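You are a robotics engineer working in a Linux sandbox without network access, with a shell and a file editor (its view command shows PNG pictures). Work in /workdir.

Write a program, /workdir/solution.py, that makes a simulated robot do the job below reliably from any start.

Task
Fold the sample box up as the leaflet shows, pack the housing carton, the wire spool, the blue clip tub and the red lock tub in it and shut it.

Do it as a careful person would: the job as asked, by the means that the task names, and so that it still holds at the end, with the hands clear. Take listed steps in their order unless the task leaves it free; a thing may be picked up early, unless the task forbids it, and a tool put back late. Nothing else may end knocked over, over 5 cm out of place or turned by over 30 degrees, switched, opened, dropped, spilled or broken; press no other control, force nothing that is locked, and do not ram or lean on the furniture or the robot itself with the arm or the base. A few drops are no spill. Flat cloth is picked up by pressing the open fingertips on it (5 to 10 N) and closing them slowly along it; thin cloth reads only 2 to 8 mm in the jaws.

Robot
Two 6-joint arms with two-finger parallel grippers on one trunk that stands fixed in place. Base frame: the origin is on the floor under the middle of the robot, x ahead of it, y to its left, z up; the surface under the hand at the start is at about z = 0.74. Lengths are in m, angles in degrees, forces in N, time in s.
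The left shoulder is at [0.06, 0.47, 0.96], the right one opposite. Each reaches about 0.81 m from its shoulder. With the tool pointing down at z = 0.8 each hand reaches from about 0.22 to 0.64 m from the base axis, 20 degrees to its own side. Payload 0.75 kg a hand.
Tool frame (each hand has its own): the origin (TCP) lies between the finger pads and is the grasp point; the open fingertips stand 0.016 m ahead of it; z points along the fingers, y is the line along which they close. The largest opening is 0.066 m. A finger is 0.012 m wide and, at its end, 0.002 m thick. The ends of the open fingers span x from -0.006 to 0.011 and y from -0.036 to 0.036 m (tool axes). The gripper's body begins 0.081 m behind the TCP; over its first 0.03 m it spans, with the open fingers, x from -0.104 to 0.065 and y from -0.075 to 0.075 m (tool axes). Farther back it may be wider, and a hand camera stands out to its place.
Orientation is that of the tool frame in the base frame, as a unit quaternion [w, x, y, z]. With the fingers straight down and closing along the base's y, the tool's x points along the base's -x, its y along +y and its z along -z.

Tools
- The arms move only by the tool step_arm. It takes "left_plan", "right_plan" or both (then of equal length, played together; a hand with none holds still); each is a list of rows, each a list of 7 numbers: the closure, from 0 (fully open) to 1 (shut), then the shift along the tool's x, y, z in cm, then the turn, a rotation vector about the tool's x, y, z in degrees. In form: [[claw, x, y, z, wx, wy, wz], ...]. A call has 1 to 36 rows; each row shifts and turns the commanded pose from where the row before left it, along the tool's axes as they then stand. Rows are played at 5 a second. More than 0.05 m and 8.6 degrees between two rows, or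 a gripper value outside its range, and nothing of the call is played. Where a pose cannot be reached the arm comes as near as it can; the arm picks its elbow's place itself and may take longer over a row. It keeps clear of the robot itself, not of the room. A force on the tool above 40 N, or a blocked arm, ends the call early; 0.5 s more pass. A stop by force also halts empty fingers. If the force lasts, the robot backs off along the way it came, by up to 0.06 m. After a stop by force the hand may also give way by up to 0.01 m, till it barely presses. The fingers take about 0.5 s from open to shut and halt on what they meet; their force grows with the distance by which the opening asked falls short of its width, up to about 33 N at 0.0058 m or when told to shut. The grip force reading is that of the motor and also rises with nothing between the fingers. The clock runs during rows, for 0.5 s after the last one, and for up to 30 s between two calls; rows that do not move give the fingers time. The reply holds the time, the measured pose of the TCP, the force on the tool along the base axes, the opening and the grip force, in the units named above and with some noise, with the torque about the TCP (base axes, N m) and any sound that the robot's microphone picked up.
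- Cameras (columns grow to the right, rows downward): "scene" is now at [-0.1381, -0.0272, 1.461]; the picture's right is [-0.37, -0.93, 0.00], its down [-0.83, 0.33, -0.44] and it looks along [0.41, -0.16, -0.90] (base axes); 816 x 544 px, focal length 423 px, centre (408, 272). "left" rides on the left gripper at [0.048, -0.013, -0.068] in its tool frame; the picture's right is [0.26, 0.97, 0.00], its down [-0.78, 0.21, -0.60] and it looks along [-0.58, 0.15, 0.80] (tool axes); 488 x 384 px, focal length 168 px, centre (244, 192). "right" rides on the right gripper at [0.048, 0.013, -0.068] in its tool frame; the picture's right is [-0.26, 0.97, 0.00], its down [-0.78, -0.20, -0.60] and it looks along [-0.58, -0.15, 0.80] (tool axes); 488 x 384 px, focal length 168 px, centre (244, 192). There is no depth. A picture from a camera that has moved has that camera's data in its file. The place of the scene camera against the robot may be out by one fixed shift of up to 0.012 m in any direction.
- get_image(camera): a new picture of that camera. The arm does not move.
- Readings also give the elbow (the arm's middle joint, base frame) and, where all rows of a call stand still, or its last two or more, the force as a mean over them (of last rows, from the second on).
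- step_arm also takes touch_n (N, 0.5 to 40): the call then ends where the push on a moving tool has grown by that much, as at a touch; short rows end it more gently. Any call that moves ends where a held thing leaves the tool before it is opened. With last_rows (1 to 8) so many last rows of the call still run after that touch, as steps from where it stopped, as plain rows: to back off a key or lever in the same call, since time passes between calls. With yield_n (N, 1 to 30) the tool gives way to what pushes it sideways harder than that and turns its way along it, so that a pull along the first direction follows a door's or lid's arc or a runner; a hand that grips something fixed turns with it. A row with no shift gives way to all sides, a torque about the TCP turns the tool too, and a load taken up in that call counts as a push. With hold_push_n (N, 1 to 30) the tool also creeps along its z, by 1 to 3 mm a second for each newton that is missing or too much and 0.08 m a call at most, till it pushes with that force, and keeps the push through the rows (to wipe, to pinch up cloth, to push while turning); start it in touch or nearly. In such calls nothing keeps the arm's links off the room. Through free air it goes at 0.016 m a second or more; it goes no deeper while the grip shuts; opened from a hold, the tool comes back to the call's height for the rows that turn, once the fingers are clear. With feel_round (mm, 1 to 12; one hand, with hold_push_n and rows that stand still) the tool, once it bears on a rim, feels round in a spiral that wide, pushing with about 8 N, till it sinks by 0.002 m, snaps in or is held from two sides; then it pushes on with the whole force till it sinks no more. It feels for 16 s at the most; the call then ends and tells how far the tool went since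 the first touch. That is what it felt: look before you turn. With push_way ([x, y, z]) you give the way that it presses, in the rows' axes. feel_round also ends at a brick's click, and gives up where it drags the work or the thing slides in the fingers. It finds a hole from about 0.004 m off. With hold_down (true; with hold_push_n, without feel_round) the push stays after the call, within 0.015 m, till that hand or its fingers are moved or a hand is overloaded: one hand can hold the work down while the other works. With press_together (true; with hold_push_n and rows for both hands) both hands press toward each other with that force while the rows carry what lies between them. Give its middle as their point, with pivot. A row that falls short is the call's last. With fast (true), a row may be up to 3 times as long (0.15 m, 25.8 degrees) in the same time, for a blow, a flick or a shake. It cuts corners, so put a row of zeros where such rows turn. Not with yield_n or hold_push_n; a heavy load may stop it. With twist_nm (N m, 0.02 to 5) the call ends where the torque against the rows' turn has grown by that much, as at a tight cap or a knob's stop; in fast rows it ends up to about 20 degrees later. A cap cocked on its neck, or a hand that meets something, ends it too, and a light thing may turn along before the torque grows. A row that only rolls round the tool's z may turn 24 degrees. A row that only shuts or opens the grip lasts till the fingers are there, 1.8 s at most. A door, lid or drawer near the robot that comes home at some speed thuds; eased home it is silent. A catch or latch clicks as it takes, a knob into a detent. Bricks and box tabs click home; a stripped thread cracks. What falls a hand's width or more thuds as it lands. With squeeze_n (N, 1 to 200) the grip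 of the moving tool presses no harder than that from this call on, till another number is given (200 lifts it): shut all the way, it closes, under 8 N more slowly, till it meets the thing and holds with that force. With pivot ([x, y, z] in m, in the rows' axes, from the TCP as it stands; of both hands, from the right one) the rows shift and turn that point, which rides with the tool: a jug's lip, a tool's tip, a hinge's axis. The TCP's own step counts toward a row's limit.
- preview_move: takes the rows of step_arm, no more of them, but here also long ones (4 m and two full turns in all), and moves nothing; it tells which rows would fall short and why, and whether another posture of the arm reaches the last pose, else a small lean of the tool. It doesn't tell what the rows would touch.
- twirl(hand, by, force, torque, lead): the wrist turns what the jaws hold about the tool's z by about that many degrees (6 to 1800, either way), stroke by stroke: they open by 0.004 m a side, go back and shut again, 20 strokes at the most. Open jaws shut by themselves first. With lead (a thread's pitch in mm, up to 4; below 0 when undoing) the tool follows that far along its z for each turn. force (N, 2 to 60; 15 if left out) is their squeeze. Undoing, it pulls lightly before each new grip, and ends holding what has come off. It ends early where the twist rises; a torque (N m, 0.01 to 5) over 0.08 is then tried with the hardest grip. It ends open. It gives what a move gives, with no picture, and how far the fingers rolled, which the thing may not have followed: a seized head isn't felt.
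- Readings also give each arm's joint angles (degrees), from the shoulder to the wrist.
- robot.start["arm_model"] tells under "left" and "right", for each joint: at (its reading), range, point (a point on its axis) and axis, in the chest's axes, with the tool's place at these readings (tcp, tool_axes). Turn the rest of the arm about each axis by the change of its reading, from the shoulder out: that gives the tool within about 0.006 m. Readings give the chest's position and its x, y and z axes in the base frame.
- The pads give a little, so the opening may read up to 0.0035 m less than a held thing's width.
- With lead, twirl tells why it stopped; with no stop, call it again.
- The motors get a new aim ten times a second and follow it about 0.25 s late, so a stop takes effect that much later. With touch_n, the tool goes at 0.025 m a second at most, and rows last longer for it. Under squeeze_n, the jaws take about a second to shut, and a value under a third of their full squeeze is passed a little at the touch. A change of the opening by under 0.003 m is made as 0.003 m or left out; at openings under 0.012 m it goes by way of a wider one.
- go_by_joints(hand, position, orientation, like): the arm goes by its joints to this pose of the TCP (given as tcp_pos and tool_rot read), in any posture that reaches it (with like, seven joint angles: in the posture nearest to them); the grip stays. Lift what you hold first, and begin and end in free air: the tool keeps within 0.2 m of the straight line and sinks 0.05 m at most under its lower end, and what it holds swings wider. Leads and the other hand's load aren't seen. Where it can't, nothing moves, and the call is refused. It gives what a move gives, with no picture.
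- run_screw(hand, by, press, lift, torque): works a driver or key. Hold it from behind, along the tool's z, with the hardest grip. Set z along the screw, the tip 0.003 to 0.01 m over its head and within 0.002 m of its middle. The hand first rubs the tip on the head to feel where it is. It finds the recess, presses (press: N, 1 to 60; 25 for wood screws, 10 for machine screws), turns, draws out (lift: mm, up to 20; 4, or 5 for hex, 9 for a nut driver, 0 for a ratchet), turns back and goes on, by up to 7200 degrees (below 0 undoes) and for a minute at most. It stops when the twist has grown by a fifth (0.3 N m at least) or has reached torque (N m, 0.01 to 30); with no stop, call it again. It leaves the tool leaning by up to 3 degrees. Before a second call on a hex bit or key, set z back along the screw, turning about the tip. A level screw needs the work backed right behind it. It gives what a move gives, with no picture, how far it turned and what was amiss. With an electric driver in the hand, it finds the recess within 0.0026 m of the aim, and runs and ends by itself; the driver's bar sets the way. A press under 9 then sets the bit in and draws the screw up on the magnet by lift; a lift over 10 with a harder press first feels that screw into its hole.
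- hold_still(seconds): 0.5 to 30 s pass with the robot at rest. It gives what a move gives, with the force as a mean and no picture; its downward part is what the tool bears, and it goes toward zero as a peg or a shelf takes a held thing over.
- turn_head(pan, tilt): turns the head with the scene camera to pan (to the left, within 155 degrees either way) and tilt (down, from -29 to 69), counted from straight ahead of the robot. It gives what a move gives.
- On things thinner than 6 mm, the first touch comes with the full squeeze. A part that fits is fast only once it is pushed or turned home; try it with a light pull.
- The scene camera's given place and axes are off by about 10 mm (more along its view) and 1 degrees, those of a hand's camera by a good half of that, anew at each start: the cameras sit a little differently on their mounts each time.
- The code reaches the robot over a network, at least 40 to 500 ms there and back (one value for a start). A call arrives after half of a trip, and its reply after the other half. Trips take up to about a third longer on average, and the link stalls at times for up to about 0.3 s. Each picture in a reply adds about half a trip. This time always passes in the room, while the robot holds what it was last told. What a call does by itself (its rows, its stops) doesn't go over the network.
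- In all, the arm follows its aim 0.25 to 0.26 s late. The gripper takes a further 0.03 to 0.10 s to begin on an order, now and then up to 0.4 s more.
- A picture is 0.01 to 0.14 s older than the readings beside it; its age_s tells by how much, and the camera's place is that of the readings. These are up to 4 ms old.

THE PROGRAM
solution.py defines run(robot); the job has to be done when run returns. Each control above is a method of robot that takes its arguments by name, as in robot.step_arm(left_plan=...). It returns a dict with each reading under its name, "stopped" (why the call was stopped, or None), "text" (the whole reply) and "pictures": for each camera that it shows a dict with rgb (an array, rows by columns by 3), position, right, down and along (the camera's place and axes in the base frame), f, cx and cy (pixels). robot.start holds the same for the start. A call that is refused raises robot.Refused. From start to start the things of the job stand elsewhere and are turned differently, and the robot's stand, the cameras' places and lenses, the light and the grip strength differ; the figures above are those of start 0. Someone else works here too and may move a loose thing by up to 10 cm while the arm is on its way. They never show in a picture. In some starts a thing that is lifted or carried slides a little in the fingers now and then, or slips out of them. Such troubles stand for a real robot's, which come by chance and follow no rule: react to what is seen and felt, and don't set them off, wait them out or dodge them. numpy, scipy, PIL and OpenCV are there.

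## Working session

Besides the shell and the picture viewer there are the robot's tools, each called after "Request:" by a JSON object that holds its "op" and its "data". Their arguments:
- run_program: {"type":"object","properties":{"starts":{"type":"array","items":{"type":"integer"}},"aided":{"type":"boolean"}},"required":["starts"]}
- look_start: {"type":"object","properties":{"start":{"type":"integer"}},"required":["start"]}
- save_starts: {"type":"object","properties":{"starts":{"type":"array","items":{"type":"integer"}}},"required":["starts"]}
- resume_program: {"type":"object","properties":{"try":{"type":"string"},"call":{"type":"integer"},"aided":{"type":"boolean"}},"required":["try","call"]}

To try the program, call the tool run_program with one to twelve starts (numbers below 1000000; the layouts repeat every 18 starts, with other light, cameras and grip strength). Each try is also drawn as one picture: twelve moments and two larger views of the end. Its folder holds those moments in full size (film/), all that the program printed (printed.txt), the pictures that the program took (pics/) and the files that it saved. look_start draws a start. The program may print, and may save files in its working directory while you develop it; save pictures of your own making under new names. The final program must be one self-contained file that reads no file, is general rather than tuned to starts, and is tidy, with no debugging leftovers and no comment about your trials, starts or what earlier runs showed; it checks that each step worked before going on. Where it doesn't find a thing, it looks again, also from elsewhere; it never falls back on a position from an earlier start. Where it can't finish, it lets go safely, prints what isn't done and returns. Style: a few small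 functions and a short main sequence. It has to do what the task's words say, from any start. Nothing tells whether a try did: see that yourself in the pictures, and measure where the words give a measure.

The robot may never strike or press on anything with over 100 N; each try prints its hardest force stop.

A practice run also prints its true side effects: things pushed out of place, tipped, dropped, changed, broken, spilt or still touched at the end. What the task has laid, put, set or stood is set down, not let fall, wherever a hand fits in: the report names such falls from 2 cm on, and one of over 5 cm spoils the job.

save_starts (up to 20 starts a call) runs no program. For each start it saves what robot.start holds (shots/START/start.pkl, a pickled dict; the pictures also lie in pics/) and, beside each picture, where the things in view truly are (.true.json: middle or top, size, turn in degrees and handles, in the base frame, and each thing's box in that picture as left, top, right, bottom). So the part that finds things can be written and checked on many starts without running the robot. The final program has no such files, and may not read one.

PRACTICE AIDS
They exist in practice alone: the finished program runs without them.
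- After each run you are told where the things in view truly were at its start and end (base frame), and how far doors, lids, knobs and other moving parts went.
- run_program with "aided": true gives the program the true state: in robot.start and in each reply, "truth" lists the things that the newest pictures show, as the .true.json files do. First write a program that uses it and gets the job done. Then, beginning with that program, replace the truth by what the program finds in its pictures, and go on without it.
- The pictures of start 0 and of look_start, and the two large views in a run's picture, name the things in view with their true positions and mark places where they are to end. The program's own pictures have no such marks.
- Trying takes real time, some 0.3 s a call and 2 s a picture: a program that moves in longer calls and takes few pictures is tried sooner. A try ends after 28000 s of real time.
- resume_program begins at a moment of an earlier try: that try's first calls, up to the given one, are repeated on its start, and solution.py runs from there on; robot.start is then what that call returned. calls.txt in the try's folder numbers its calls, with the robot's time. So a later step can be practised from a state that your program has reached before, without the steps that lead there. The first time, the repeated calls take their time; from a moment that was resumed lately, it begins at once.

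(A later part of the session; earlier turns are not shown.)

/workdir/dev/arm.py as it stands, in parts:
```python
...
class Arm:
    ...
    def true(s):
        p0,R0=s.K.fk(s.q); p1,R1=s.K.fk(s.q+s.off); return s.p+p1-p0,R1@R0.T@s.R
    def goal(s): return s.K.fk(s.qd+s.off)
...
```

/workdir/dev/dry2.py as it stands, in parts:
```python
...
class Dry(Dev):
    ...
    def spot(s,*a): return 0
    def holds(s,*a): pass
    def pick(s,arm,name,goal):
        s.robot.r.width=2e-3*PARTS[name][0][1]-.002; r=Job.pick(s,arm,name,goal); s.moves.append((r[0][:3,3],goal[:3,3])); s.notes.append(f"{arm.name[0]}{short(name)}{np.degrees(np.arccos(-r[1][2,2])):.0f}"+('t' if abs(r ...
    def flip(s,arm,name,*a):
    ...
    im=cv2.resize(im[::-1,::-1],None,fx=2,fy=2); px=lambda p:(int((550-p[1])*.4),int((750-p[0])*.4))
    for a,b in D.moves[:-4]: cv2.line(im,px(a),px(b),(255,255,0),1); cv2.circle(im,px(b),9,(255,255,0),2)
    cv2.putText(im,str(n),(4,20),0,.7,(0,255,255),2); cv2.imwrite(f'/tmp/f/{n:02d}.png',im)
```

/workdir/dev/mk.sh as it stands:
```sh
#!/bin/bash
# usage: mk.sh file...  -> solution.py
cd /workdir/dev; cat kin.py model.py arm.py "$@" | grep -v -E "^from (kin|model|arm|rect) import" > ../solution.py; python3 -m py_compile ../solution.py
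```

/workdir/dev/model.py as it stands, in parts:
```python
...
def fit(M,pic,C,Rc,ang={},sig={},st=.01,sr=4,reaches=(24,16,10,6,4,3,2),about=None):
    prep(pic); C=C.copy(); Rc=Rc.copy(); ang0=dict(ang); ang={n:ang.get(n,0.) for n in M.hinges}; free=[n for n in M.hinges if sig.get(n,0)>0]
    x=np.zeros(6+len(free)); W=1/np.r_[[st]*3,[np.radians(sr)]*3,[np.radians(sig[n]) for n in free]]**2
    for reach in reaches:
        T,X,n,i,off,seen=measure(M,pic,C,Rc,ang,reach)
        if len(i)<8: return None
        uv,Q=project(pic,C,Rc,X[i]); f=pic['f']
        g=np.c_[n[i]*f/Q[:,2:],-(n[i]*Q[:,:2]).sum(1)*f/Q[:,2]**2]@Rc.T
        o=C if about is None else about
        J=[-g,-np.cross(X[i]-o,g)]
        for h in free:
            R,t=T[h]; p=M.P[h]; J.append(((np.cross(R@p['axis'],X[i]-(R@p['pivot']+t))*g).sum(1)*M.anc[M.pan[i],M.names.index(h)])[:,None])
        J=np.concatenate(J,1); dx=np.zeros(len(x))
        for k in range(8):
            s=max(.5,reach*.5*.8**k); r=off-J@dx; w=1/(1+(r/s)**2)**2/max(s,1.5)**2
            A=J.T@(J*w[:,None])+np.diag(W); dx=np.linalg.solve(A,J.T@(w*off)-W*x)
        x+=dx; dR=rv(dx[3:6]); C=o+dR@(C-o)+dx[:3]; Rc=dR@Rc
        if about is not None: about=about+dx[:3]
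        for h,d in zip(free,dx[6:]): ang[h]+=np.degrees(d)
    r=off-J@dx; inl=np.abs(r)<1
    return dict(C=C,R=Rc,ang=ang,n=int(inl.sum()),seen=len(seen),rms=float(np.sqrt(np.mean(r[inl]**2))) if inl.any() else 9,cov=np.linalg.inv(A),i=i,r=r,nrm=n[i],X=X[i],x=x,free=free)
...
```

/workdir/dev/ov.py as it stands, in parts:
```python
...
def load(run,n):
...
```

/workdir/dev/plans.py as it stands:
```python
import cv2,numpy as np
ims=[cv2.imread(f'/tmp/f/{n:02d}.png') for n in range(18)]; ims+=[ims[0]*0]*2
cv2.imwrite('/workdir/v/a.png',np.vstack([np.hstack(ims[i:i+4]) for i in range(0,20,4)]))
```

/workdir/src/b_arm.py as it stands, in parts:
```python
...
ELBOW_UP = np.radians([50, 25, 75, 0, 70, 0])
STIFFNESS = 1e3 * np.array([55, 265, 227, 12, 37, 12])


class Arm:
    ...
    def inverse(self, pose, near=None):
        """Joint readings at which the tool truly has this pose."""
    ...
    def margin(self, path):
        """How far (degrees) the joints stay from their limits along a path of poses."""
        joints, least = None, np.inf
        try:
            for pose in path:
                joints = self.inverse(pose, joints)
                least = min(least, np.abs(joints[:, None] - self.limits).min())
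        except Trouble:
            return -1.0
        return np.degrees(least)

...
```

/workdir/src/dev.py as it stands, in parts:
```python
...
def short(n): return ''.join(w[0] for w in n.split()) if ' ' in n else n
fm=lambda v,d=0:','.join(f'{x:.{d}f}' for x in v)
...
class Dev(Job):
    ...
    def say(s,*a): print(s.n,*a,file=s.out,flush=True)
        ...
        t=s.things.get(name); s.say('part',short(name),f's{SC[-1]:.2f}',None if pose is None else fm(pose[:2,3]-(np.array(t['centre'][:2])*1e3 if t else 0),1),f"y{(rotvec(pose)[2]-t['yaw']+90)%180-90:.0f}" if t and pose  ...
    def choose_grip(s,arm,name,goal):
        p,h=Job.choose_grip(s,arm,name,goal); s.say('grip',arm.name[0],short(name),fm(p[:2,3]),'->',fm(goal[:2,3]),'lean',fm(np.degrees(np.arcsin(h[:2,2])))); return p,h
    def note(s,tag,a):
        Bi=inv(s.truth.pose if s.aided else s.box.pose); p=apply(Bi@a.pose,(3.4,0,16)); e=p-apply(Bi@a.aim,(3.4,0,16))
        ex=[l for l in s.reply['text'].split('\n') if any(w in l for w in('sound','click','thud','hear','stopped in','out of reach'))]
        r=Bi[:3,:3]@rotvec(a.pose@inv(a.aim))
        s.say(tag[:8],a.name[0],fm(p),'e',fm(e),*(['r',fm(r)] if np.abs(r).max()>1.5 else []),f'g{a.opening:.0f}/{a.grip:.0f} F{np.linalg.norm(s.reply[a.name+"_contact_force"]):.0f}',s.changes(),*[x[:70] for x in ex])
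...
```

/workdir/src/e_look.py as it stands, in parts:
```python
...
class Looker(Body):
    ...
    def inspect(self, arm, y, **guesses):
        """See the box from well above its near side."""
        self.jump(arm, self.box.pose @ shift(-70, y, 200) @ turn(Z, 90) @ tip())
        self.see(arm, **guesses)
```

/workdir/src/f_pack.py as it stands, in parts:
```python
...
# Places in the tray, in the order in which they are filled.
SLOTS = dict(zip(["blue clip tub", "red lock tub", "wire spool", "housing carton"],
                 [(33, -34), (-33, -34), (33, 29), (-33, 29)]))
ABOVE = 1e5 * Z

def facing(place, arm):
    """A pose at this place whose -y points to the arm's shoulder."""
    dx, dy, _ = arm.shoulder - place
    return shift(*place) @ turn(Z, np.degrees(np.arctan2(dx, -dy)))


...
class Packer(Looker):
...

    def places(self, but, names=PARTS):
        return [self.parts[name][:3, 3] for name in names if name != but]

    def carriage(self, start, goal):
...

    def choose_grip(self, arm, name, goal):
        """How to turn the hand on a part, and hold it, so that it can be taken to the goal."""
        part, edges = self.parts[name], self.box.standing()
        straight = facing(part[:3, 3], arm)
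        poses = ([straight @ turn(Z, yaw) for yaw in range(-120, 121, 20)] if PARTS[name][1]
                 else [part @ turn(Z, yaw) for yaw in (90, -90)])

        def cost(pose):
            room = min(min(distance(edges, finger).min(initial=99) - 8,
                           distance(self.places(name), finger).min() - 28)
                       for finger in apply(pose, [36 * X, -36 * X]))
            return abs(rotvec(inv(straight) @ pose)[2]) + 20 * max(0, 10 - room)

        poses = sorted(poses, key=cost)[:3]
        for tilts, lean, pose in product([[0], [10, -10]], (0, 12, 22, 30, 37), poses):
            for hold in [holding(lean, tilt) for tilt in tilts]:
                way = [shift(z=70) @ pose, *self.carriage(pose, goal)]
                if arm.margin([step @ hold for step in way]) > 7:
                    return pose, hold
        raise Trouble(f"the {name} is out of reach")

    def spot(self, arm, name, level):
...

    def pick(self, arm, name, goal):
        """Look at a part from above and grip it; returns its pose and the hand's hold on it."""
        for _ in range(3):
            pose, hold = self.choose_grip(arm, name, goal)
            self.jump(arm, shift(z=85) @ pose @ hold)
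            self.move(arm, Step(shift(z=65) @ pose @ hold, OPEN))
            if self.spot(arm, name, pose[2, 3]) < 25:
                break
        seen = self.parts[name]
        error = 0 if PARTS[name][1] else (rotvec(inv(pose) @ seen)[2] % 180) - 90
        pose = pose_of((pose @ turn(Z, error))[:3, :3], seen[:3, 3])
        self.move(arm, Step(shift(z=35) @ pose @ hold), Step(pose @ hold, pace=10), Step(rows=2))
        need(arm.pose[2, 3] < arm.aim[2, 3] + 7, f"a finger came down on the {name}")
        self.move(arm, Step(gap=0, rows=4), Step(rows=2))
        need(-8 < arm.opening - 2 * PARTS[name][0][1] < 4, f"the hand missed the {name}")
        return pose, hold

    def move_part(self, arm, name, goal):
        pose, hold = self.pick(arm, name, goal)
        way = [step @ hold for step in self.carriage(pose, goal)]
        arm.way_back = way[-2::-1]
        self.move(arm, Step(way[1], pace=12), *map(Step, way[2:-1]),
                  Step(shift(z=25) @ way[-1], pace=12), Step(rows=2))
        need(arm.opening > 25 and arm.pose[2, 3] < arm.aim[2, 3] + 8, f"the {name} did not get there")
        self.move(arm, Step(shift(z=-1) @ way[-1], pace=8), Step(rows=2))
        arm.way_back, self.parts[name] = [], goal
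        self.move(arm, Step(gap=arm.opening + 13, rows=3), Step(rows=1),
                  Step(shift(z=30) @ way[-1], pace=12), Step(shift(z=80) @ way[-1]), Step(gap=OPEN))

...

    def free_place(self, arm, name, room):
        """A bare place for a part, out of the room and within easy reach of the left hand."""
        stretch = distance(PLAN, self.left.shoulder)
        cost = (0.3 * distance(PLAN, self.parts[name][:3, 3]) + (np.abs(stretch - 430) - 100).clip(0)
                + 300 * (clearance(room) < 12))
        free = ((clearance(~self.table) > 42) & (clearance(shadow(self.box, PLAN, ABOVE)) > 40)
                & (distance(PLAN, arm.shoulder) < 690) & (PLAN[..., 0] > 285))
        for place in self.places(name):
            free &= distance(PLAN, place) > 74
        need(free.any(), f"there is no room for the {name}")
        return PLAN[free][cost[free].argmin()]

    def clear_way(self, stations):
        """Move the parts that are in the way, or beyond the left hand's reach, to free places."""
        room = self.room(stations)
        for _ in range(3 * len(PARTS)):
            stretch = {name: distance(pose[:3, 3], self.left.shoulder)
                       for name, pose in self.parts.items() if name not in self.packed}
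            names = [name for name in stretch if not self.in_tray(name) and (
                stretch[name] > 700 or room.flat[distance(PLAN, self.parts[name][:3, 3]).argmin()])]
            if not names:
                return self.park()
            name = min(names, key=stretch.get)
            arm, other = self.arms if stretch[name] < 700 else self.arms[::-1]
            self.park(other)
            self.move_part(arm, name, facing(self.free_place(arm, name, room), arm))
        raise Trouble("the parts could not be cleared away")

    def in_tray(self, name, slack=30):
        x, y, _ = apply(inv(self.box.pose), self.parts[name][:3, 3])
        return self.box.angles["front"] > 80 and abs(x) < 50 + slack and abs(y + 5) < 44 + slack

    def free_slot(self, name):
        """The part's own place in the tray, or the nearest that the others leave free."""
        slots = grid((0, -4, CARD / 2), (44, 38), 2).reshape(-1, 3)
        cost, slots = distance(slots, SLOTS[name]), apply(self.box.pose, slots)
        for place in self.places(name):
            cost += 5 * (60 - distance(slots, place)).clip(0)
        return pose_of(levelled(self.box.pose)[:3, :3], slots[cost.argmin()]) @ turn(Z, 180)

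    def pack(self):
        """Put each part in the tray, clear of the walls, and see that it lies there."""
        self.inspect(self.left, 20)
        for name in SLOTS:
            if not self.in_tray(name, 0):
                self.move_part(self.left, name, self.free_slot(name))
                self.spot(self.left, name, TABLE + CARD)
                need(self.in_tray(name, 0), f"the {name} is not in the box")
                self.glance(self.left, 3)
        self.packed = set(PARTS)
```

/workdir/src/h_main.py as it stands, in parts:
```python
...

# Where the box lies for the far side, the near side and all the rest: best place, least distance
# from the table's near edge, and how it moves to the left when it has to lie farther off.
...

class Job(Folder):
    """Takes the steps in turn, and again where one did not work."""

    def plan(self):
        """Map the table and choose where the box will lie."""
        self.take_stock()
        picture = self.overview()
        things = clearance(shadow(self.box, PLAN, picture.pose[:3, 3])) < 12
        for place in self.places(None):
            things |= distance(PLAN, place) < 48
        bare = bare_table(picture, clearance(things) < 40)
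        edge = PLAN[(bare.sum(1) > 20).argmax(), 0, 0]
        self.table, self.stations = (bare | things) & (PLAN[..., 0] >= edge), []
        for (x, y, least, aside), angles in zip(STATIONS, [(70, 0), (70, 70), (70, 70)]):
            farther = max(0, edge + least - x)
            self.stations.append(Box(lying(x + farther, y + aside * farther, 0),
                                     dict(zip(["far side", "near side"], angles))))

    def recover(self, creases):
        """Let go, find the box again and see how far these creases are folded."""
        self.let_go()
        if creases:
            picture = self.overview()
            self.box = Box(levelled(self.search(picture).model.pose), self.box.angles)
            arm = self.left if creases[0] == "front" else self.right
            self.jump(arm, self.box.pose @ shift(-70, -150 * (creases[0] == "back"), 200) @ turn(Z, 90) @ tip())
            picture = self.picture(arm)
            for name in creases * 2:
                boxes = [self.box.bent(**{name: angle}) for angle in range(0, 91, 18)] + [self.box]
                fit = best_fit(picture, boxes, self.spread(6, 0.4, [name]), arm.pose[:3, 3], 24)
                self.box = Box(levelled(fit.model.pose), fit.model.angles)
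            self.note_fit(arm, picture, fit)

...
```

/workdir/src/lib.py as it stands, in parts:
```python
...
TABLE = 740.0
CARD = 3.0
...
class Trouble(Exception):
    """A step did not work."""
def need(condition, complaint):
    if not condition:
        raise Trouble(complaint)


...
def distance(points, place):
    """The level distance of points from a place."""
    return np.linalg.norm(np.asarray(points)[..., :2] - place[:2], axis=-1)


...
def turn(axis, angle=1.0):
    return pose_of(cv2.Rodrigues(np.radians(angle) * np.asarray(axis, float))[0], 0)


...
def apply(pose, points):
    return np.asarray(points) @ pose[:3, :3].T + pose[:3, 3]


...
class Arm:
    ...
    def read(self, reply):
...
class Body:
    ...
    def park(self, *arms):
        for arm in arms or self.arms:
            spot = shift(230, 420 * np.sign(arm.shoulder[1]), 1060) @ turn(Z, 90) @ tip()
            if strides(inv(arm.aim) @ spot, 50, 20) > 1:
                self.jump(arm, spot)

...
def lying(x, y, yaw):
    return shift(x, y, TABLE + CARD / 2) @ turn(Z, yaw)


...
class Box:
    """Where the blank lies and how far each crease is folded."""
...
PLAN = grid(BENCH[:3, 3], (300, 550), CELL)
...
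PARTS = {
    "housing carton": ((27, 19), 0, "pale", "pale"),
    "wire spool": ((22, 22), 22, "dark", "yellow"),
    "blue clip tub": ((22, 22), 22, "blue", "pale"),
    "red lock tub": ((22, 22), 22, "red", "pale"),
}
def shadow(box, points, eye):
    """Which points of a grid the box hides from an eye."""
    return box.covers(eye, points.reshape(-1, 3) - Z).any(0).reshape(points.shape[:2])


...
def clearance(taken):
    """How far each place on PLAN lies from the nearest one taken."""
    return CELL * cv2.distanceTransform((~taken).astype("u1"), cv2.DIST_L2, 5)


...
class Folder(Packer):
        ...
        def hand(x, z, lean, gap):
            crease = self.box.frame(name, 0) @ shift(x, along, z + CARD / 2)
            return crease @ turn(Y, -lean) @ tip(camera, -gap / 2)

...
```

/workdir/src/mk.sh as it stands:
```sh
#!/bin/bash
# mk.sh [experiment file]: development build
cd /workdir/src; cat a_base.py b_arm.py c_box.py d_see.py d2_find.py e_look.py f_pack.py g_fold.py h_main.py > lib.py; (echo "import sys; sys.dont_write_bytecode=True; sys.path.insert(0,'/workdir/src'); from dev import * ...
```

View /workdir/v/a.png

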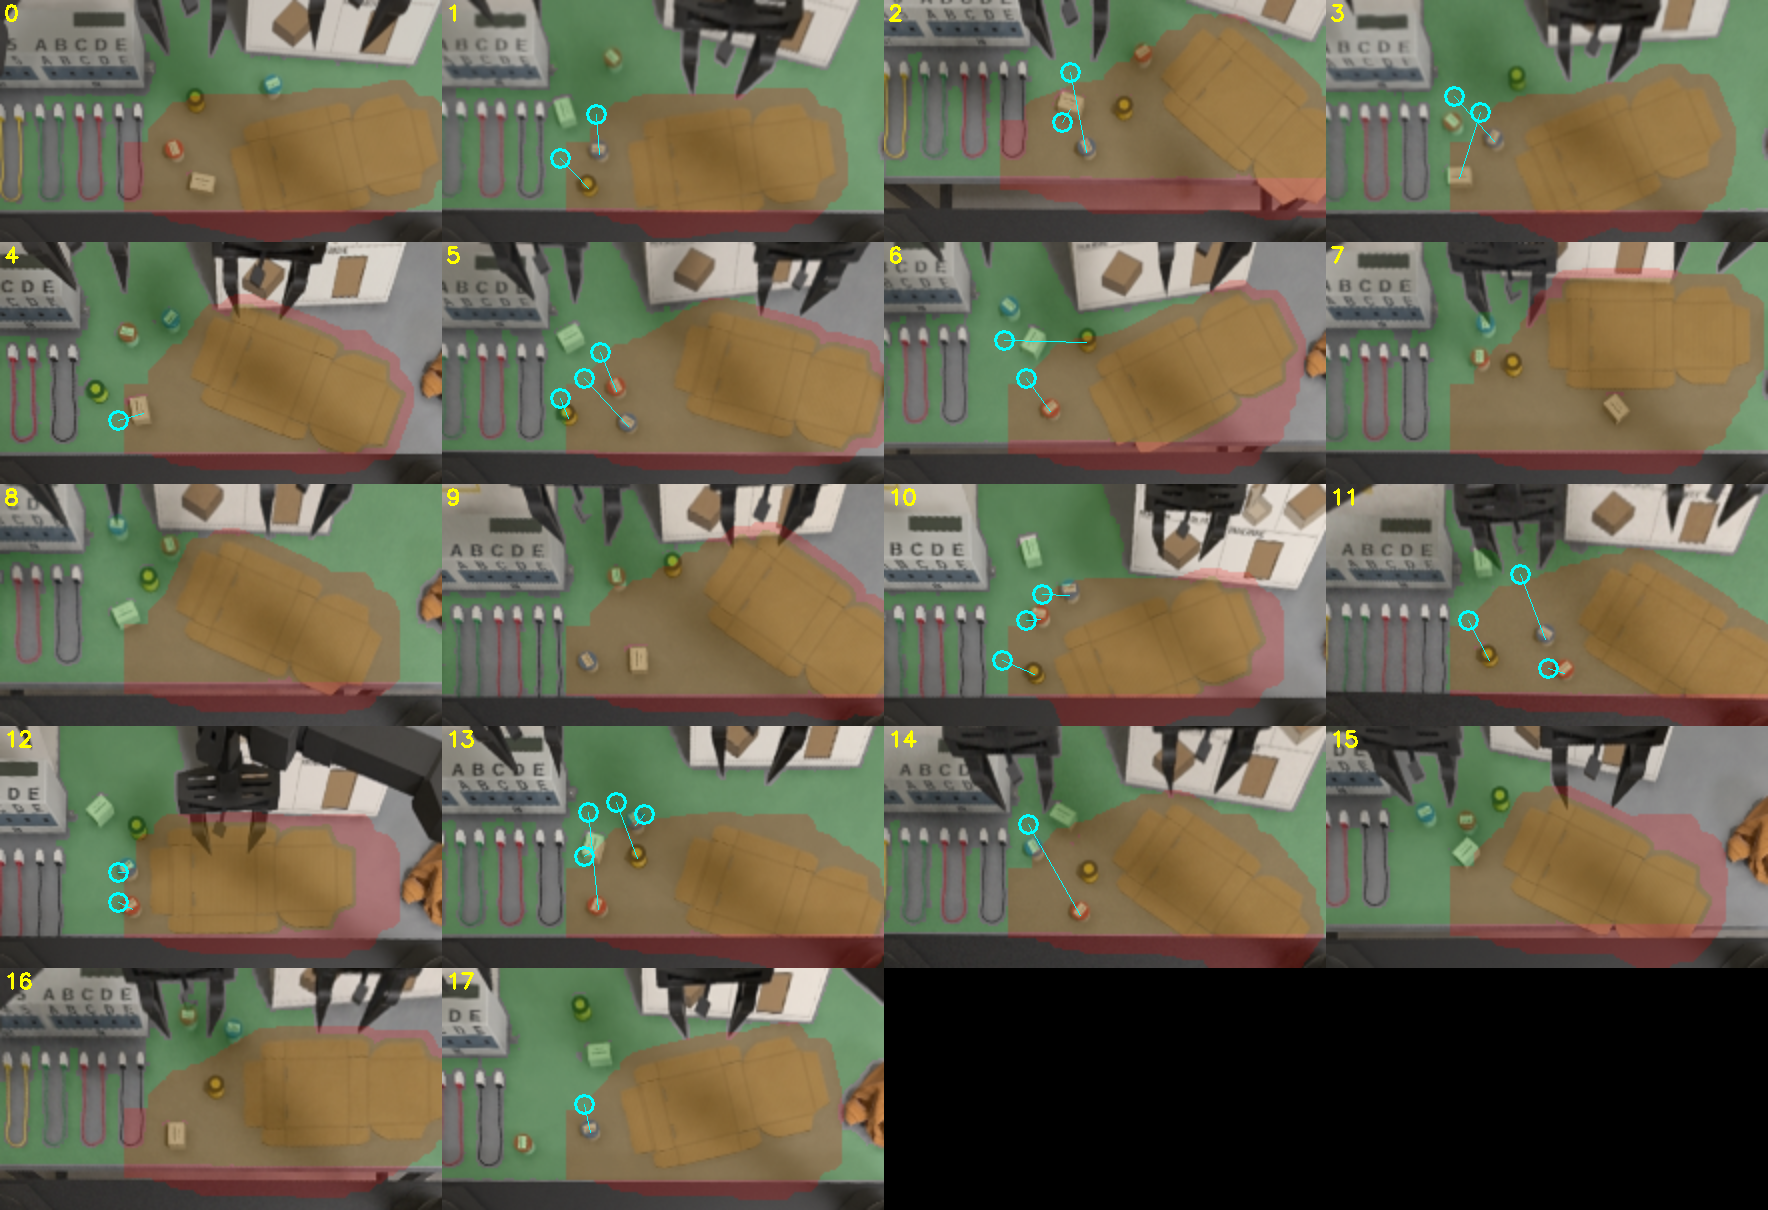

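```bash
cd /workdir/dev; python3 - <<'E'
import json,glob
seen={}
for f in glob.glob('/workdir/shots/*/pics/*.true.json'):
    d=json.load(open(f)); d=d if isinstance(d,list) else d['things']
    for x in d:
        if not x['name'].startswith('sample'): seen.setdefault(x['name'],(f.split('/')[3],x.get('centre') or x.get('top'),x.get('size')))
for k,v in seen.items(): print(k,v)
E
cd ../src; python3 - <<'E'
s=open('f_pack.py').read()
s=s.replace('''SLOTS = dict(zip(["blue clip tub", "red lock tub", "wire spool", "housing carton"],
                 [(33, -34), (-33, -34), (33, 29), (-33, 29)]))
''','''SLOTS = [(33, -34), (-33, -34), (33, 29), (-33, 29)]
LEANS = (0, 12, 22, 30, 37)
''')
s=s.replace('''    def places(self, but, names=PARTS):
        return [self.parts[name][:3, 3] for name in names if name != but]
''','''    def places(self, but=None):
        return [pose[:3, 3] for name, pose in self.parts.items() if name != but]

    def stretch(self, name):
        return distance(self.parts[name][:3, 3], self.left.shoulder)
''')
s=s.replace('def choose_grip(self, arm, name, goal):','def choose_grip(self, arm, name, goal, leans=LEANS):')
s=s.replace('''product([[0], [10, -10]], (0, 12, 22, 30, 37), poses)''','''product([[0], [10, -10]], leans, poses)''')
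s=s.replace('''        raise Trouble(f"the {name} is out of reach")
''','''        return None
''')
s=s.replace('''    def pick(self, arm, name, goal):''','''    def pick(self, arm, name, goal, leans):''').replace('''            pose, hold = self.choose_grip(arm, name, goal)
''','''            grip = self.choose_grip(arm, name, goal, leans)
            need(grip, f"the {name} is out of reach")
            pose, hold = grip
''').replace('''    def move_part(self, arm, name, goal):
        pose, hold = self.pick(arm, name, goal)''','''    def move_part(self, arm, name, goal, leans=LEANS):
        pose, hold = self.pick(arm, name, goal, leans)''')
a=s.index('    def free_place'); b=s.index('    def in_tray')
s=s[:a]+'''    def free_place(self, arm, name, room):
        """A bare place for a part, out of the room and within easy reach of the left hand."""
        open_table = clearance(~self.table)
        apart = np.min([distance(PLAN, place) for place in self.places(name)], 0)
        cost = (0.1 * distance(PLAN, self.parts[name][:3, 3]) + 400 * (clearance(room) < 12)
                + 0.7 * (70 - open_table).clip(0) + 2 * (76 - apart).clip(0)
                + sum((np.abs(distance(PLAN, hand.shoulder) - 430) - 100).clip(0) for hand in {arm, self.left}))
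        free = ((open_table > 42) & (apart > 66) & (clearance(shadow(self.box, PLAN, ABOVE)) > 40)
                & (distance(PLAN, arm.shoulder) < 700) & (PLAN[..., 0] > 285))
        need(free.any(), f"there is no room for the {name}")
        return facing(PLAN[free][cost[free].argmin()], arm)

    def in_the_way(self, name, room):
        """Whether a loose part is in the room, or beyond the left hand's reach."""
        return name not in self.packed and not self.in_tray(name) and (
            room.flat[distance(PLAN, self.parts[name][:3, 3]).argmin()]
            or not self.choose_grip(self.left, name, self.doorstep()))

    def clear_way(self, stations):
        room = self.room(stations)
        for _ in range(3 * len(PARTS)):
            names = [name for name in PARTS if self.in_the_way(name, room)]
            if not names:
                return self.park()
            name = min(names, key=self.stretch)
            reached = self.choose_grip(self.left, name, self.free_place(self.left, name, room))
            arm, other = self.arms if reached else self.arms[::-1]
            self.park(other)
            self.move_part(arm, name, self.free_place(arm, name, room))
        raise Trouble("the parts could not be cleared away")

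    def doorstep(self):
        """A place just in front of the tray."""
        return facing(apply(self.stations[-1].pose, (0, 150, -CARD / 2)), self.left)

'''+s[b:]
s=s.replace('''    def free_slot(self, name):
        """The part's own place in the tray, or the nearest that the others leave free."""''','''    def free_slot(self, name, slot):
        """This place in the tray, or the nearest that the other parts leave free."""''').replace('distance(slots, SLOTS[name])','distance(slots, slot)')
a=s.index('    def pack(')
s=s[:a]+'''    def pack(self):
        """Put each part in the tray, clear of the walls, and see that it lies there."""
        left, upright = self.left, LEANS[:3]
        self.inspect(left, 20)
        for name in sorted(PARTS, key=self.stretch, reverse=True):
            if not self.in_tray(name, 0):
                slot = self.free_slot(name, SLOTS[sum(self.in_tray(other, 0) for other in PARTS)])
                if not self.choose_grip(left, name, slot, upright):
                    self.move_part(left, name, self.doorstep())
                self.move_part(left, name, slot, upright)
                self.spot(left, name, TABLE + CARD)
                need(self.in_tray(name, 0), f"the {name} is not in the box")
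        self.packed = set(PARTS)
'''
open('f_pack.py','w').write(s)
s=open('h_main.py').read()
a=s.index('# Where the box lies'); b=s.index('class Job')
s=s[:a]+'''def stations(edge, y):
    """Where the box lies for the far side, the near side and all the rest.

    Each place suits the arms' reach and keeps the creases behind the table's near edge.
    """
    y, farther = np.clip(y + 30, -170, -90), max(0, edge - 255)
    sides = {"far side": 70, "near side": 70}
    return [Box(lying(max(350, edge + 75), y, 0), sides | {"near side": 0}),
            Box(lying(max(378, edge + 102), y + 10, 0), sides),
            Box(lying(330 + farther, -33 + 0.4 * farther, 0), sides)]


'''+s[b:]
a=s.index('        self.table, self.stations = '); b=s.index('    def recover')
s=s[:a]+'''        self.table = (bare | things) & (PLAN[..., 0] >= edge)
        self.stations = stations(edge, self.box.pose[1, 3])

'''+s[b:]
s=s.replace('self.places(None)','self.places()')
open('h_main.py','w').write(s)
s=open('dev.py').read()
a=s.index('    def choose_grip'); b=s.index('    def note(s')
s=s[:a]+'''    def pick(s,arm,name,goal,leans):
        s.say('pick',arm.name[0],short(name),fm(s.parts[name][:2,3]),'->',fm(goal[:2,3])); p,h=Job.pick(s,arm,name,goal,leans); s.say('lean',fm(np.degrees(np.arcsin(h[:2,2])))); return p,h
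'''+s[b:]
open('dev.py','w').write(s)
s=open('../dev/dry2.py').read()
s=s.replace('def pick(s,arm,name,goal):','def pick(s,arm,name,goal,leans):').replace('Job.pick(s,arm,name,goal)','Job.pick(s,arm,name,goal,leans)')
s=s.replace('ims=[]\n','''lib.need=lambda c,m,f=lib.need: f(c or 'came down' in m or 'get there' in m,m)\n''').replace('for a,b in D.moves[:-4]:','for a,b in [m for m in D.moves if m[1][2]<741]:')
open('../dev/dry2.py','w').write(s)
E
bash mk.sh; cd ../dev; cat > dryall.sh <<'E'
cd /workdir/dev; timeout 550 python3 dry2.py 0 1 2 3 4 5 6 7 8 > /tmp/a.txt 2>&1 & timeout 550 python3 dry2.py 9 10 11 12 13 14 15 16 17 > /tmp/b.txt 2>&1; wait; cat /tmp/a.txt /tmp/b.txt | grep -v '^done' | sed 's/flip:plat=[0-9]* take_wall:plat=[0-9]*//; s/roll:hands=[0-9]* lift_front:hands=[0-9]* stroke:hands=[0-9]* unpin:hands=[0-9]*//'; python3 plans.py
E
bash dryall.sh
```

```text
housing carton ('3', [0.304, 0.216, 0.751], [0.054, 0.038, 0.022])
wire spool ('3', [0.548, 0.074, 0.751], [0.044, 0.044, 0.022])
blue clip tub ('3', [0.396, 0.13, 0.751], [0.044, 0.044, 0.022])
red lock tub ('3', [0.436, 0.231, 0.751], [0.044, 0.044, 0.022])
black lead plug ('3', [0.467, 0.352, 0.746], [0.015, 0.012, 0.037])
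red lead plug ('3', [0.467, 0.404, 0.746], [0.015, 0.012, 0.037])
green lead plug ('3', [0.467, 0.502, 0.746], [0.015, 0.012, 0.037])
black test lead ('3', [0.348, 0.329, 0.743], None)
red test lead ('3', [0.348, 0.427, 0.743], None)
leaflet ('10', [0.605, -0.282, 0.873], [0.42, 0.193, 0.265])
0 693 s lrlt0 lhc12 rbct22 lbct30 lbct12 lhc10t lws12 lrlt0 | calibrate:hands=1   cpu 13
1 648 s lws0 lbct0 lrlt22 lws12 lhc0 lbct0 |   cpu 9
98 fold up the far side : the parts could not be cleared away
failed 2 enough
2 221 s lviews5 lbct22 lhc30 lws30 lws0 lws0 lws0 lws0 lws0 lws0 lws0 lws0 lws0 | cpu 8
3 660 s lhc0 lbct0 lws22 lbct12 lhc0 lrlt0 |   cpu 9
4 645 s lhc0 lbct12 lrlt12 lhc0 lws0 |   cpu 8
5 678 s lws0 lbct0 lrlt0 lbct12 lhc12 lws0 lrlt0 |   cpu 9
6 659 s lrlt0 lws12 lbct12 lhc12 lws0 lrlt0 |   cpu 8
7 705 s lrlt0 lws0 rhc0 lhc0 lbct12 lws12 lrlt0 lhc0 |   cpu 10
8 623 s lrlt22 lbct12 lws0 lhc0 |   cpu 9
9 680 s lviews5 lbct0 lhc0 lws37 lws12 lrlt12 lhc0 lbct0 |   cpu 12
10 676 s lws0 lrlt0 lbct0 lhc12 lrlt12 lws0 lbct0 | calibrate:plat=5   cpu 9
11 695 s lws0 lbct0 lrlt37 lrlt37 lrlt12 lhc12 lbct0 lws0 | pick:plat=-10 move_part:plat=-10   cpu 11
12 658 s lrlt0 lbct0 lws12 lhc12 lbct0 lrlt0 |   cpu 8
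13 676 s lrlt0 lhc0 lws12 lws12 lbct12 lrlt0 lhc0 |   cpu 9
14 674 s lrlt0 lbct0 lws22 lws22 lhc12 lrlt0 lbct0 |   cpu 9
15 624 s lws12 lrlt12 lbct0 lhc0 |   cpu 8
16 714 s lhc0 lws12 rbct37 lrlt30 lrlt12 lbct30 lbct12 lws12 lhc0 | calibrate:hands=17   cpu 14
17 644 s lbct0 lws22 lhc12 lbct0 lrlt0 |   cpu 9
```

View /workdir/v/a.png

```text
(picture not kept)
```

```bash
cd /workdir/src; python3 - <<'E'
s=open('b_arm.py').read()
s=s.replace('''STIFFNESS = 1e3 * np.array([55, 265, 227, 12, 37, 12])
''','''STIFFNESS = 1e3 * np.array([55, 265, 227, 12, 37, 12])
HAND = list(product((-104, 65), (-75, 75), (-81, -111)))
''').replace('''                joints = self.inverse(pose, joints)
''','''                x, _, z = apply(pose, HAND).T
                need(((x > 170) | (z > 835)).all(), "the robot's platform is in the way")
                joints = self.inverse(pose, joints)
''')
open('b_arm.py','w').write(s)
s=open('f_pack.py').read()
a=s.index('    def free_place'); b=s.index('    def in_the_way')
s=s[:a]+'''    def next_move(self, name, room):
        """A hand and a bare place for a part: out of the room if it can get there, else half way."""
        open_table = clearance(~self.table)
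        apart = np.min([distance(PLAN, place) for place in self.places(name)], 0)
        way = distance(PLAN, self.parts[name][:3, 3])
        free = ((open_table > 40) & (apart > 66) & (way > 10) & (PLAN[..., 0] > 285)
                & (clearance(shadow(self.box, PLAN, ABOVE)) > 40))
        cramped = 0.1 * way + 0.7 * (70 - open_table).clip(0) + 2 * (76 - apart).clip(0)
        stretched = (np.abs(distance(PLAN, self.left.shoulder) - 430) - 100).clip(0)
        for cost, allowed in [(cramped + stretched, clearance(room) > 10),
                              (cramped + distance(PLAN, (360, 0)), way > 50)]:
            for arm in self.arms:
                places = free & allowed & (distance(PLAN, arm.shoulder) < 710)
                if places.any():
                    goal = facing(PLAN[places][cost[places].argmin()], arm)
                    if self.choose_grip(arm, name, goal):
                        return arm, goal
        raise Trouble(f"there is no room for the {name}")

'''+s[b:]
s=s.replace('''            reached = self.choose_grip(self.left, name, self.free_place(self.left, name, room))
            arm, other = self.arms if reached else self.arms[::-1]
            self.park(other)
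            self.move_part(arm, name, self.free_place(arm, name, room))
''','''            arm, goal = self.next_move(name, room)
            self.park(self.left if arm is self.right else self.right)
            self.move_part(arm, name, goal)
''')
open('f_pack.py','w').write(s)
E
bash mk.sh; cd ../dev; bash dryall.sh; cat ../solution.py
```

```text
0 693 s lrlt0 lhc12 rbct30 lbct30 lbct12 lhc10t lws12 lrlt0 | calibrate:hands=1   cpu 14
1 648 s lws0 lbct0 lrlt22 lws12 lhc0 lbct0 |   cpu 10
28 fold up the far side : there is no room for the housing carton
failed 2 enough
2 61 s lviews5 lbct12 lhc22 | cpu 3
3 660 s lhc0 lbct0 lws22 lbct12 lhc0 lrlt0 |   cpu 9
4 645 s lhc0 lbct12 lrlt12 lhc0 lws0 |   cpu 9
5 676 s lws0 lbct0 lrlt0 lbct12 lhc12 lws0 lrlt0 |   cpu 9
6 659 s lrlt0 lws12 lbct12 lhc12 lws0 lrlt0 |   cpu 10
100 fold up the far side : the parts could not be cleared away
failed 2 enough
7 243 s lrlt0 lws0 rhc0 rhc0 rhc0 rhc0 rhc0 rhc0 rhc0 rhc0 rhc0 rhc0 | cpu 11
8 623 s lrlt22 lbct12 lws0 lhc0 |   cpu 11
9 680 s lviews5 lbct0 lhc0 lws37 lws12 lrlt12 lhc0 lbct0 |   cpu 12
10 675 s lws0 lrlt0 lbct0 lhc12 lbct12 lrlt0 lws0 | calibrate:plat=5   cpu 9
11 695 s lws0 lbct0 lrlt37 lrlt37 lrlt12 lhc12 lbct0 lws0 |   cpu 11
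12 659 s lrlt0 lbct0 lws12 lhc12 lbct0 lrlt0 |   cpu 9
13 676 s lrlt0 lhc0 lws12 lws12 lbct12 lrlt0 lhc0 |   cpu 10
14 674 s lrlt0 lbct0 lws22 lws22 lhc12 lrlt0 lbct0 |   cpu 11
15 624 s lws12 lrlt12 lbct0 lhc0 |   cpu 10
16 714 s lhc0 lws12 rbct37 lrlt30 lrlt12 lbct30 lbct12 lws12 lhc0 | calibrate:hands=17   cpu 16
17 644 s lbct0 lws22 lhc12 lbct0 lrlt0 |   cpu 10
import sys; sys.dont_write_bytecode=True; sys.path.insert(0,'/workdir/src'); from dev import *
```

```bash
cd /workdir/src; python3 - <<'E'
s=open('f_pack.py').read()
s=s.replace("arm.way_back, self.parts[name] = [], goal\n","arm.way_back, self.parts[name] = [], goal @ turn(Z, 90)\n")
s=s.replace('''(cramped + stretched, clearance(room) > 10),''','''(cramped + stretched, (clearance(room) > 10) & (stretched < 180)),''')
open('f_pack.py','w').write(s)
E
bash mk.sh; cd ../dev; python3 dry2.py 2 7 0| cut -c1-120
```

```text
done 11 0
2 768 s lviews5 lbct12 lhc22 rws30 rws37 rrlt30 lrlt37 lrlt37 lrlt22 lws37 lws12 lhc22 lbct12 | roll:hands=18 lift_front
done 11 0
7 701 s lrlt0 lws0 rhc0 lhc0 lbct12 lws12 lrlt0 lhc0 | flip:plat=7 take_wall:plat=5 roll:hands=19 lift_front:hands=22 st
done 11 0
0 693 s lrlt0 lhc12 rbct30 lbct30 lbct12 lhc12 lws12 lrlt0 | calibrate:hands=1 flip:plat=7 take_wall:plat=5 roll:hands=1
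```

Request:
{"op": "run_program", "data": {"starts": [17,2], "aided": true}}

```text
start 17: the program ran to its end; ended at 243 s after 125 calls; force stops 0; side effects: none; picture: runs/044_start17/film.png
truly, at the start (base frame, m): sample box middle [0.405, -0.088, 0.741], turned -167.0 degrees; housing carton middle [0.526, 0.156, 0.751], turned 96.0 degrees; sample box inside top [0.406, -0.09, 0.743], turned -167.0 degrees; wire spool middle [0.642, 0.203, 0.751], turned 96.0 degrees; blue clip tub middle [0.338, 0.178, 0.751], turned 103.0 degrees; red lock tub middle [0.302, 0.339, 0.751], turned -3.0 degrees; sample box right side middle [0.298, -0.113, 0.741], turned to 0.0 degrees (shut 90.0, open 0.0); sample box front wall middle [0.381, 0.014, 0.741], turned to -0.0 degrees (shut 90.0, open 0.0); sample box right front ear middle [0.274, -0.009, 0.741], turned to -0.0 degrees (shut 90.0, open 0.0); sample box wall top middle [0.375, 0.041, 0.741], turned to -0.0 degrees (shut 90.0, open 0.0); sample box inner wall middle [0.369, 0.066, 0.741], turned to 0.0 degrees (shut 90.0, open 0.0); sample box back wall middle [0.43, -0.19, 0.741], turned to -0.0 degrees (shut 90.0, open 0.0); sample box right back ear middle [0.323, -0.215, 0.741], turned to 0.0 degrees (shut 90.0, open 0.0); sample box left side middle [0.513, -0.063, 0.741], turned to 0.0 degrees (shut 90.0, open 0.0); sample box left front ear middle [0.488, 0.042, 0.741], turned to -0.0 degrees (shut 90.0, open 0.0); black lead plug middle [0.467, 0.406, 0.746], turned -90.0 degrees
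truly, at the end (base frame, m): sample box middle [0.343, -0.079, 0.741], turned -169.0 degrees; housing carton middle [0.526, 0.156, 0.751], turned 96.0 degrees; sample box inside top [0.344, -0.08, 0.743], turned -169.0 degrees; wire spool middle [0.642, 0.203, 0.751], turned 96.0 degrees; blue clip tub middle [0.407, 0.201, 0.751], turned 111.0 degrees; red lock tub middle [0.302, 0.339, 0.751], turned -3.0 degrees; black test lead middle [0.348, 0.429, 0.743]; sample box right lid wing middle [0.284, -0.302, 0.742], turned to 0.0 degrees (shut 90.0, open 0.0); red test lead middle [0.348, 0.527, 0.743]; sample box lid flap middle [0.399, -0.374, 0.741], turned to 0.0 degrees (shut 90.0, open 0.0); orange t-shirt middle [0.411, -0.549, 0.77], its own corners (two of the hem, then the upper outer ends) [[0.357, -0.567, 0.741], [0.369, -0.504, 0.741], [0.398, -0.453, 0.741], [0.457, -0.571, 0.745]], the middle of its top edge [0.4, -0.496, 0.771], 21% lying open; sample box lid middle [0.381, -0.281, 0.742], turned to -0.0 degrees (shut 90.0, open 0.0); sample box right back ear middle [0.255, -0.202, 0.742], turned to 0.1 degrees (shut 90.0, open 0.0); black lead plug middle [0.467, 0.406, 0.746], turned -90.0 degrees; black lead plug middle [0.467, 0.452, 0.746], turned -90.0 degrees; red lead plug middle [0.467, 0.504, 0.746], turned -90.0 degrees
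truly, parts that move: sample box right side turns from 90 (shut) to 0 (open) degrees: 0 at the start, 0 to 0.1 on the way, 0.1 at the end; sample box front wall turns from 90 (shut) to 0 (open) degrees: -0 at the start, -0 to 0.1 on the way, 0 at the end; sample box right front ear turns from 90 (shut) to 0 (open) degrees: -0 at the start, -0 to -0 on the way, 0 at the end; sample box wall top turns from 90 (shut) to 0 (open) degrees: -0 at the start, -0 to -0 on the way, -0 at the end; sample box inner wall turns from 90 (shut) to 0 (open) degrees: 0 at the start, 0 to 0 on the way, -0 at the end; sample box back wall turns from 90 (shut) to 0 (open) degrees: -0 at the start, -0 to -0 on the way, 0 at the end; sample box right back ear turns from 90 (shut) to 0 (open) degrees: 0 at the start, 0 to 0.1 on the way, 0.1 at the end; sample box left side turns from 90 (shut) to 0 (open) degrees: 0 at the start, 0 to 0.1 on the way, 0.1 at the end
67 fold up the far side : the box could not be moved
96 fold up the far side : the box could not be moved
125 fold up the far side : the box could not be moved
failed 2 enough

start 2: the program ran to its end; ended at 798 s after 337 calls; force stops 0; side effects: none; picture: runs/044_start2/film.png
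truly, at the start (base frame, m): sample box middle [0.5, -0.327, 0.741], turned 139.0 degrees; housing carton middle [0.476, 0.084, 0.751], turned -108.0 degrees; sample box inside top [0.499, -0.328, 0.743], turned 139.0 degrees; wire spool middle [0.47, -0.047, 0.751], turned 18.0 degrees; blue clip tub middle [0.369, 0.044, 0.751], turned -155.0 degrees; red lock tub middle [0.601, -0.091, 0.751], turned 124.0 degrees; sample box right back ear middle [0.348, -0.334, 0.741], turned to 0.0 degrees (shut 90.0, open 0.0); black test lead middle [0.448, 0.229, 0.743]; sample box right side middle [0.417, -0.255, 0.741], turned to 0.0 degrees (shut 90.0, open 0.0); sample box back wall middle [0.431, -0.406, 0.741], turned to -0.0 degrees (shut 90.0, open 0.0); sample box right lid wing middle [0.288, -0.419, 0.741], turned to 0.0 degrees (shut 90.0, open 0.0); sample box right front ear middle [0.487, -0.174, 0.741], turned to -0.0 degrees (shut 90.0, open 0.0); sample box lid middle [0.366, -0.482, 0.741], turned to -0.0 degrees (shut 90.0, open 0.0); black lead plug middle [0.567, 0.206, 0.746], turned -90.0 degrees; sample box front wall middle [0.569, -0.247, 0.741], turned to -0.0 degrees (shut 90.0, open 0.0); sample box left back ear middle [0.515, -0.478, 0.741], turned to 0.0 degrees (shut 90.0, open 0.0)
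truly, at the end (base frame, m): sample box middle [0.5, -0.327, 0.741], turned 139.0 degrees; housing carton middle [0.593, 0.102, 0.751], turned -34.0 degrees; sample box inside top [0.499, -0.328, 0.743], turned 139.0 degrees; wire spool middle [0.54, 0.047, 0.751], turned 28.0 degrees; blue clip tub middle [0.539, 0.159, 0.751], turned -133.0 degrees; red lock tub middle [0.569, -0.022, 0.751], turned 52.0 degrees; sample box right front ear middle [0.487, -0.174, 0.741], turned to -0.0 degrees (shut 90.0, open 0.0); sample box inner wall middle [0.604, -0.207, 0.741], turned to 0.0 degrees (shut 90.0, open 0.0); sample box wall top middle [0.587, -0.227, 0.741], turned to -0.0 degrees (shut 90.0, open 0.0); sample box front wall middle [0.569, -0.247, 0.741], turned to -0.0 degrees (shut 90.0, open 0.0); black lead plug middle [0.567, 0.206, 0.746], turned -90.0 degrees; sample box right side middle [0.417, -0.255, 0.741], turned to 0.0 degrees (shut 90.0, open 0.0); black lead plug middle [0.567, 0.252, 0.746], turned -90.0 degrees; black test lead middle [0.448, 0.229, 0.743]; sample box left front ear middle [0.653, -0.318, 0.741], turned to -0.0 degrees (shut 90.0, open 0.0); red lead plug middle [0.567, 0.304, 0.746], turned -90.0 degrees
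truly, parts that move: sample box right back ear turns from 90 (shut) to 0 (open) degrees: 0 at the start, 0 to 0 on the way, 0 at the end; sample box right side turns from 90 (shut) to 0 (open) degrees: 0 at the start, 0 to 0 on the way, 0 at the end; sample box back wall turns from 90 (shut) to 0 (open) degrees: -0 at the start, -0 to -0 on the way, -0 at the end; sample box right lid wing turns from 90 (shut) to 0 (open) degrees: 0 at the start, 0 to 0 on the way, 0 at the end; sample box right front ear turns from 90 (shut) to 0 (open) degrees: -0 at the start, -0 to -0 on the way, -0 at the end; sample box lid turns from 90 (shut) to 0 (open) degrees: -0 at the start, -0 to -0 on the way, -0 at the end; sample box front wall turns from 90 (shut) to 0 (open) degrees: -0 at the start, -0 to -0 on the way, -0 at the end; sample box left back ear turns from 90 (shut) to 0 (open) degrees: 0 at the start, 0 to 0 on the way, 0 at the end
129 fold up the far side : the parts could not be cleared away
233 fold up the far side : the parts could not be cleared away
337 fold up the far side : the parts could not be cleared away
failed 2 enough
```

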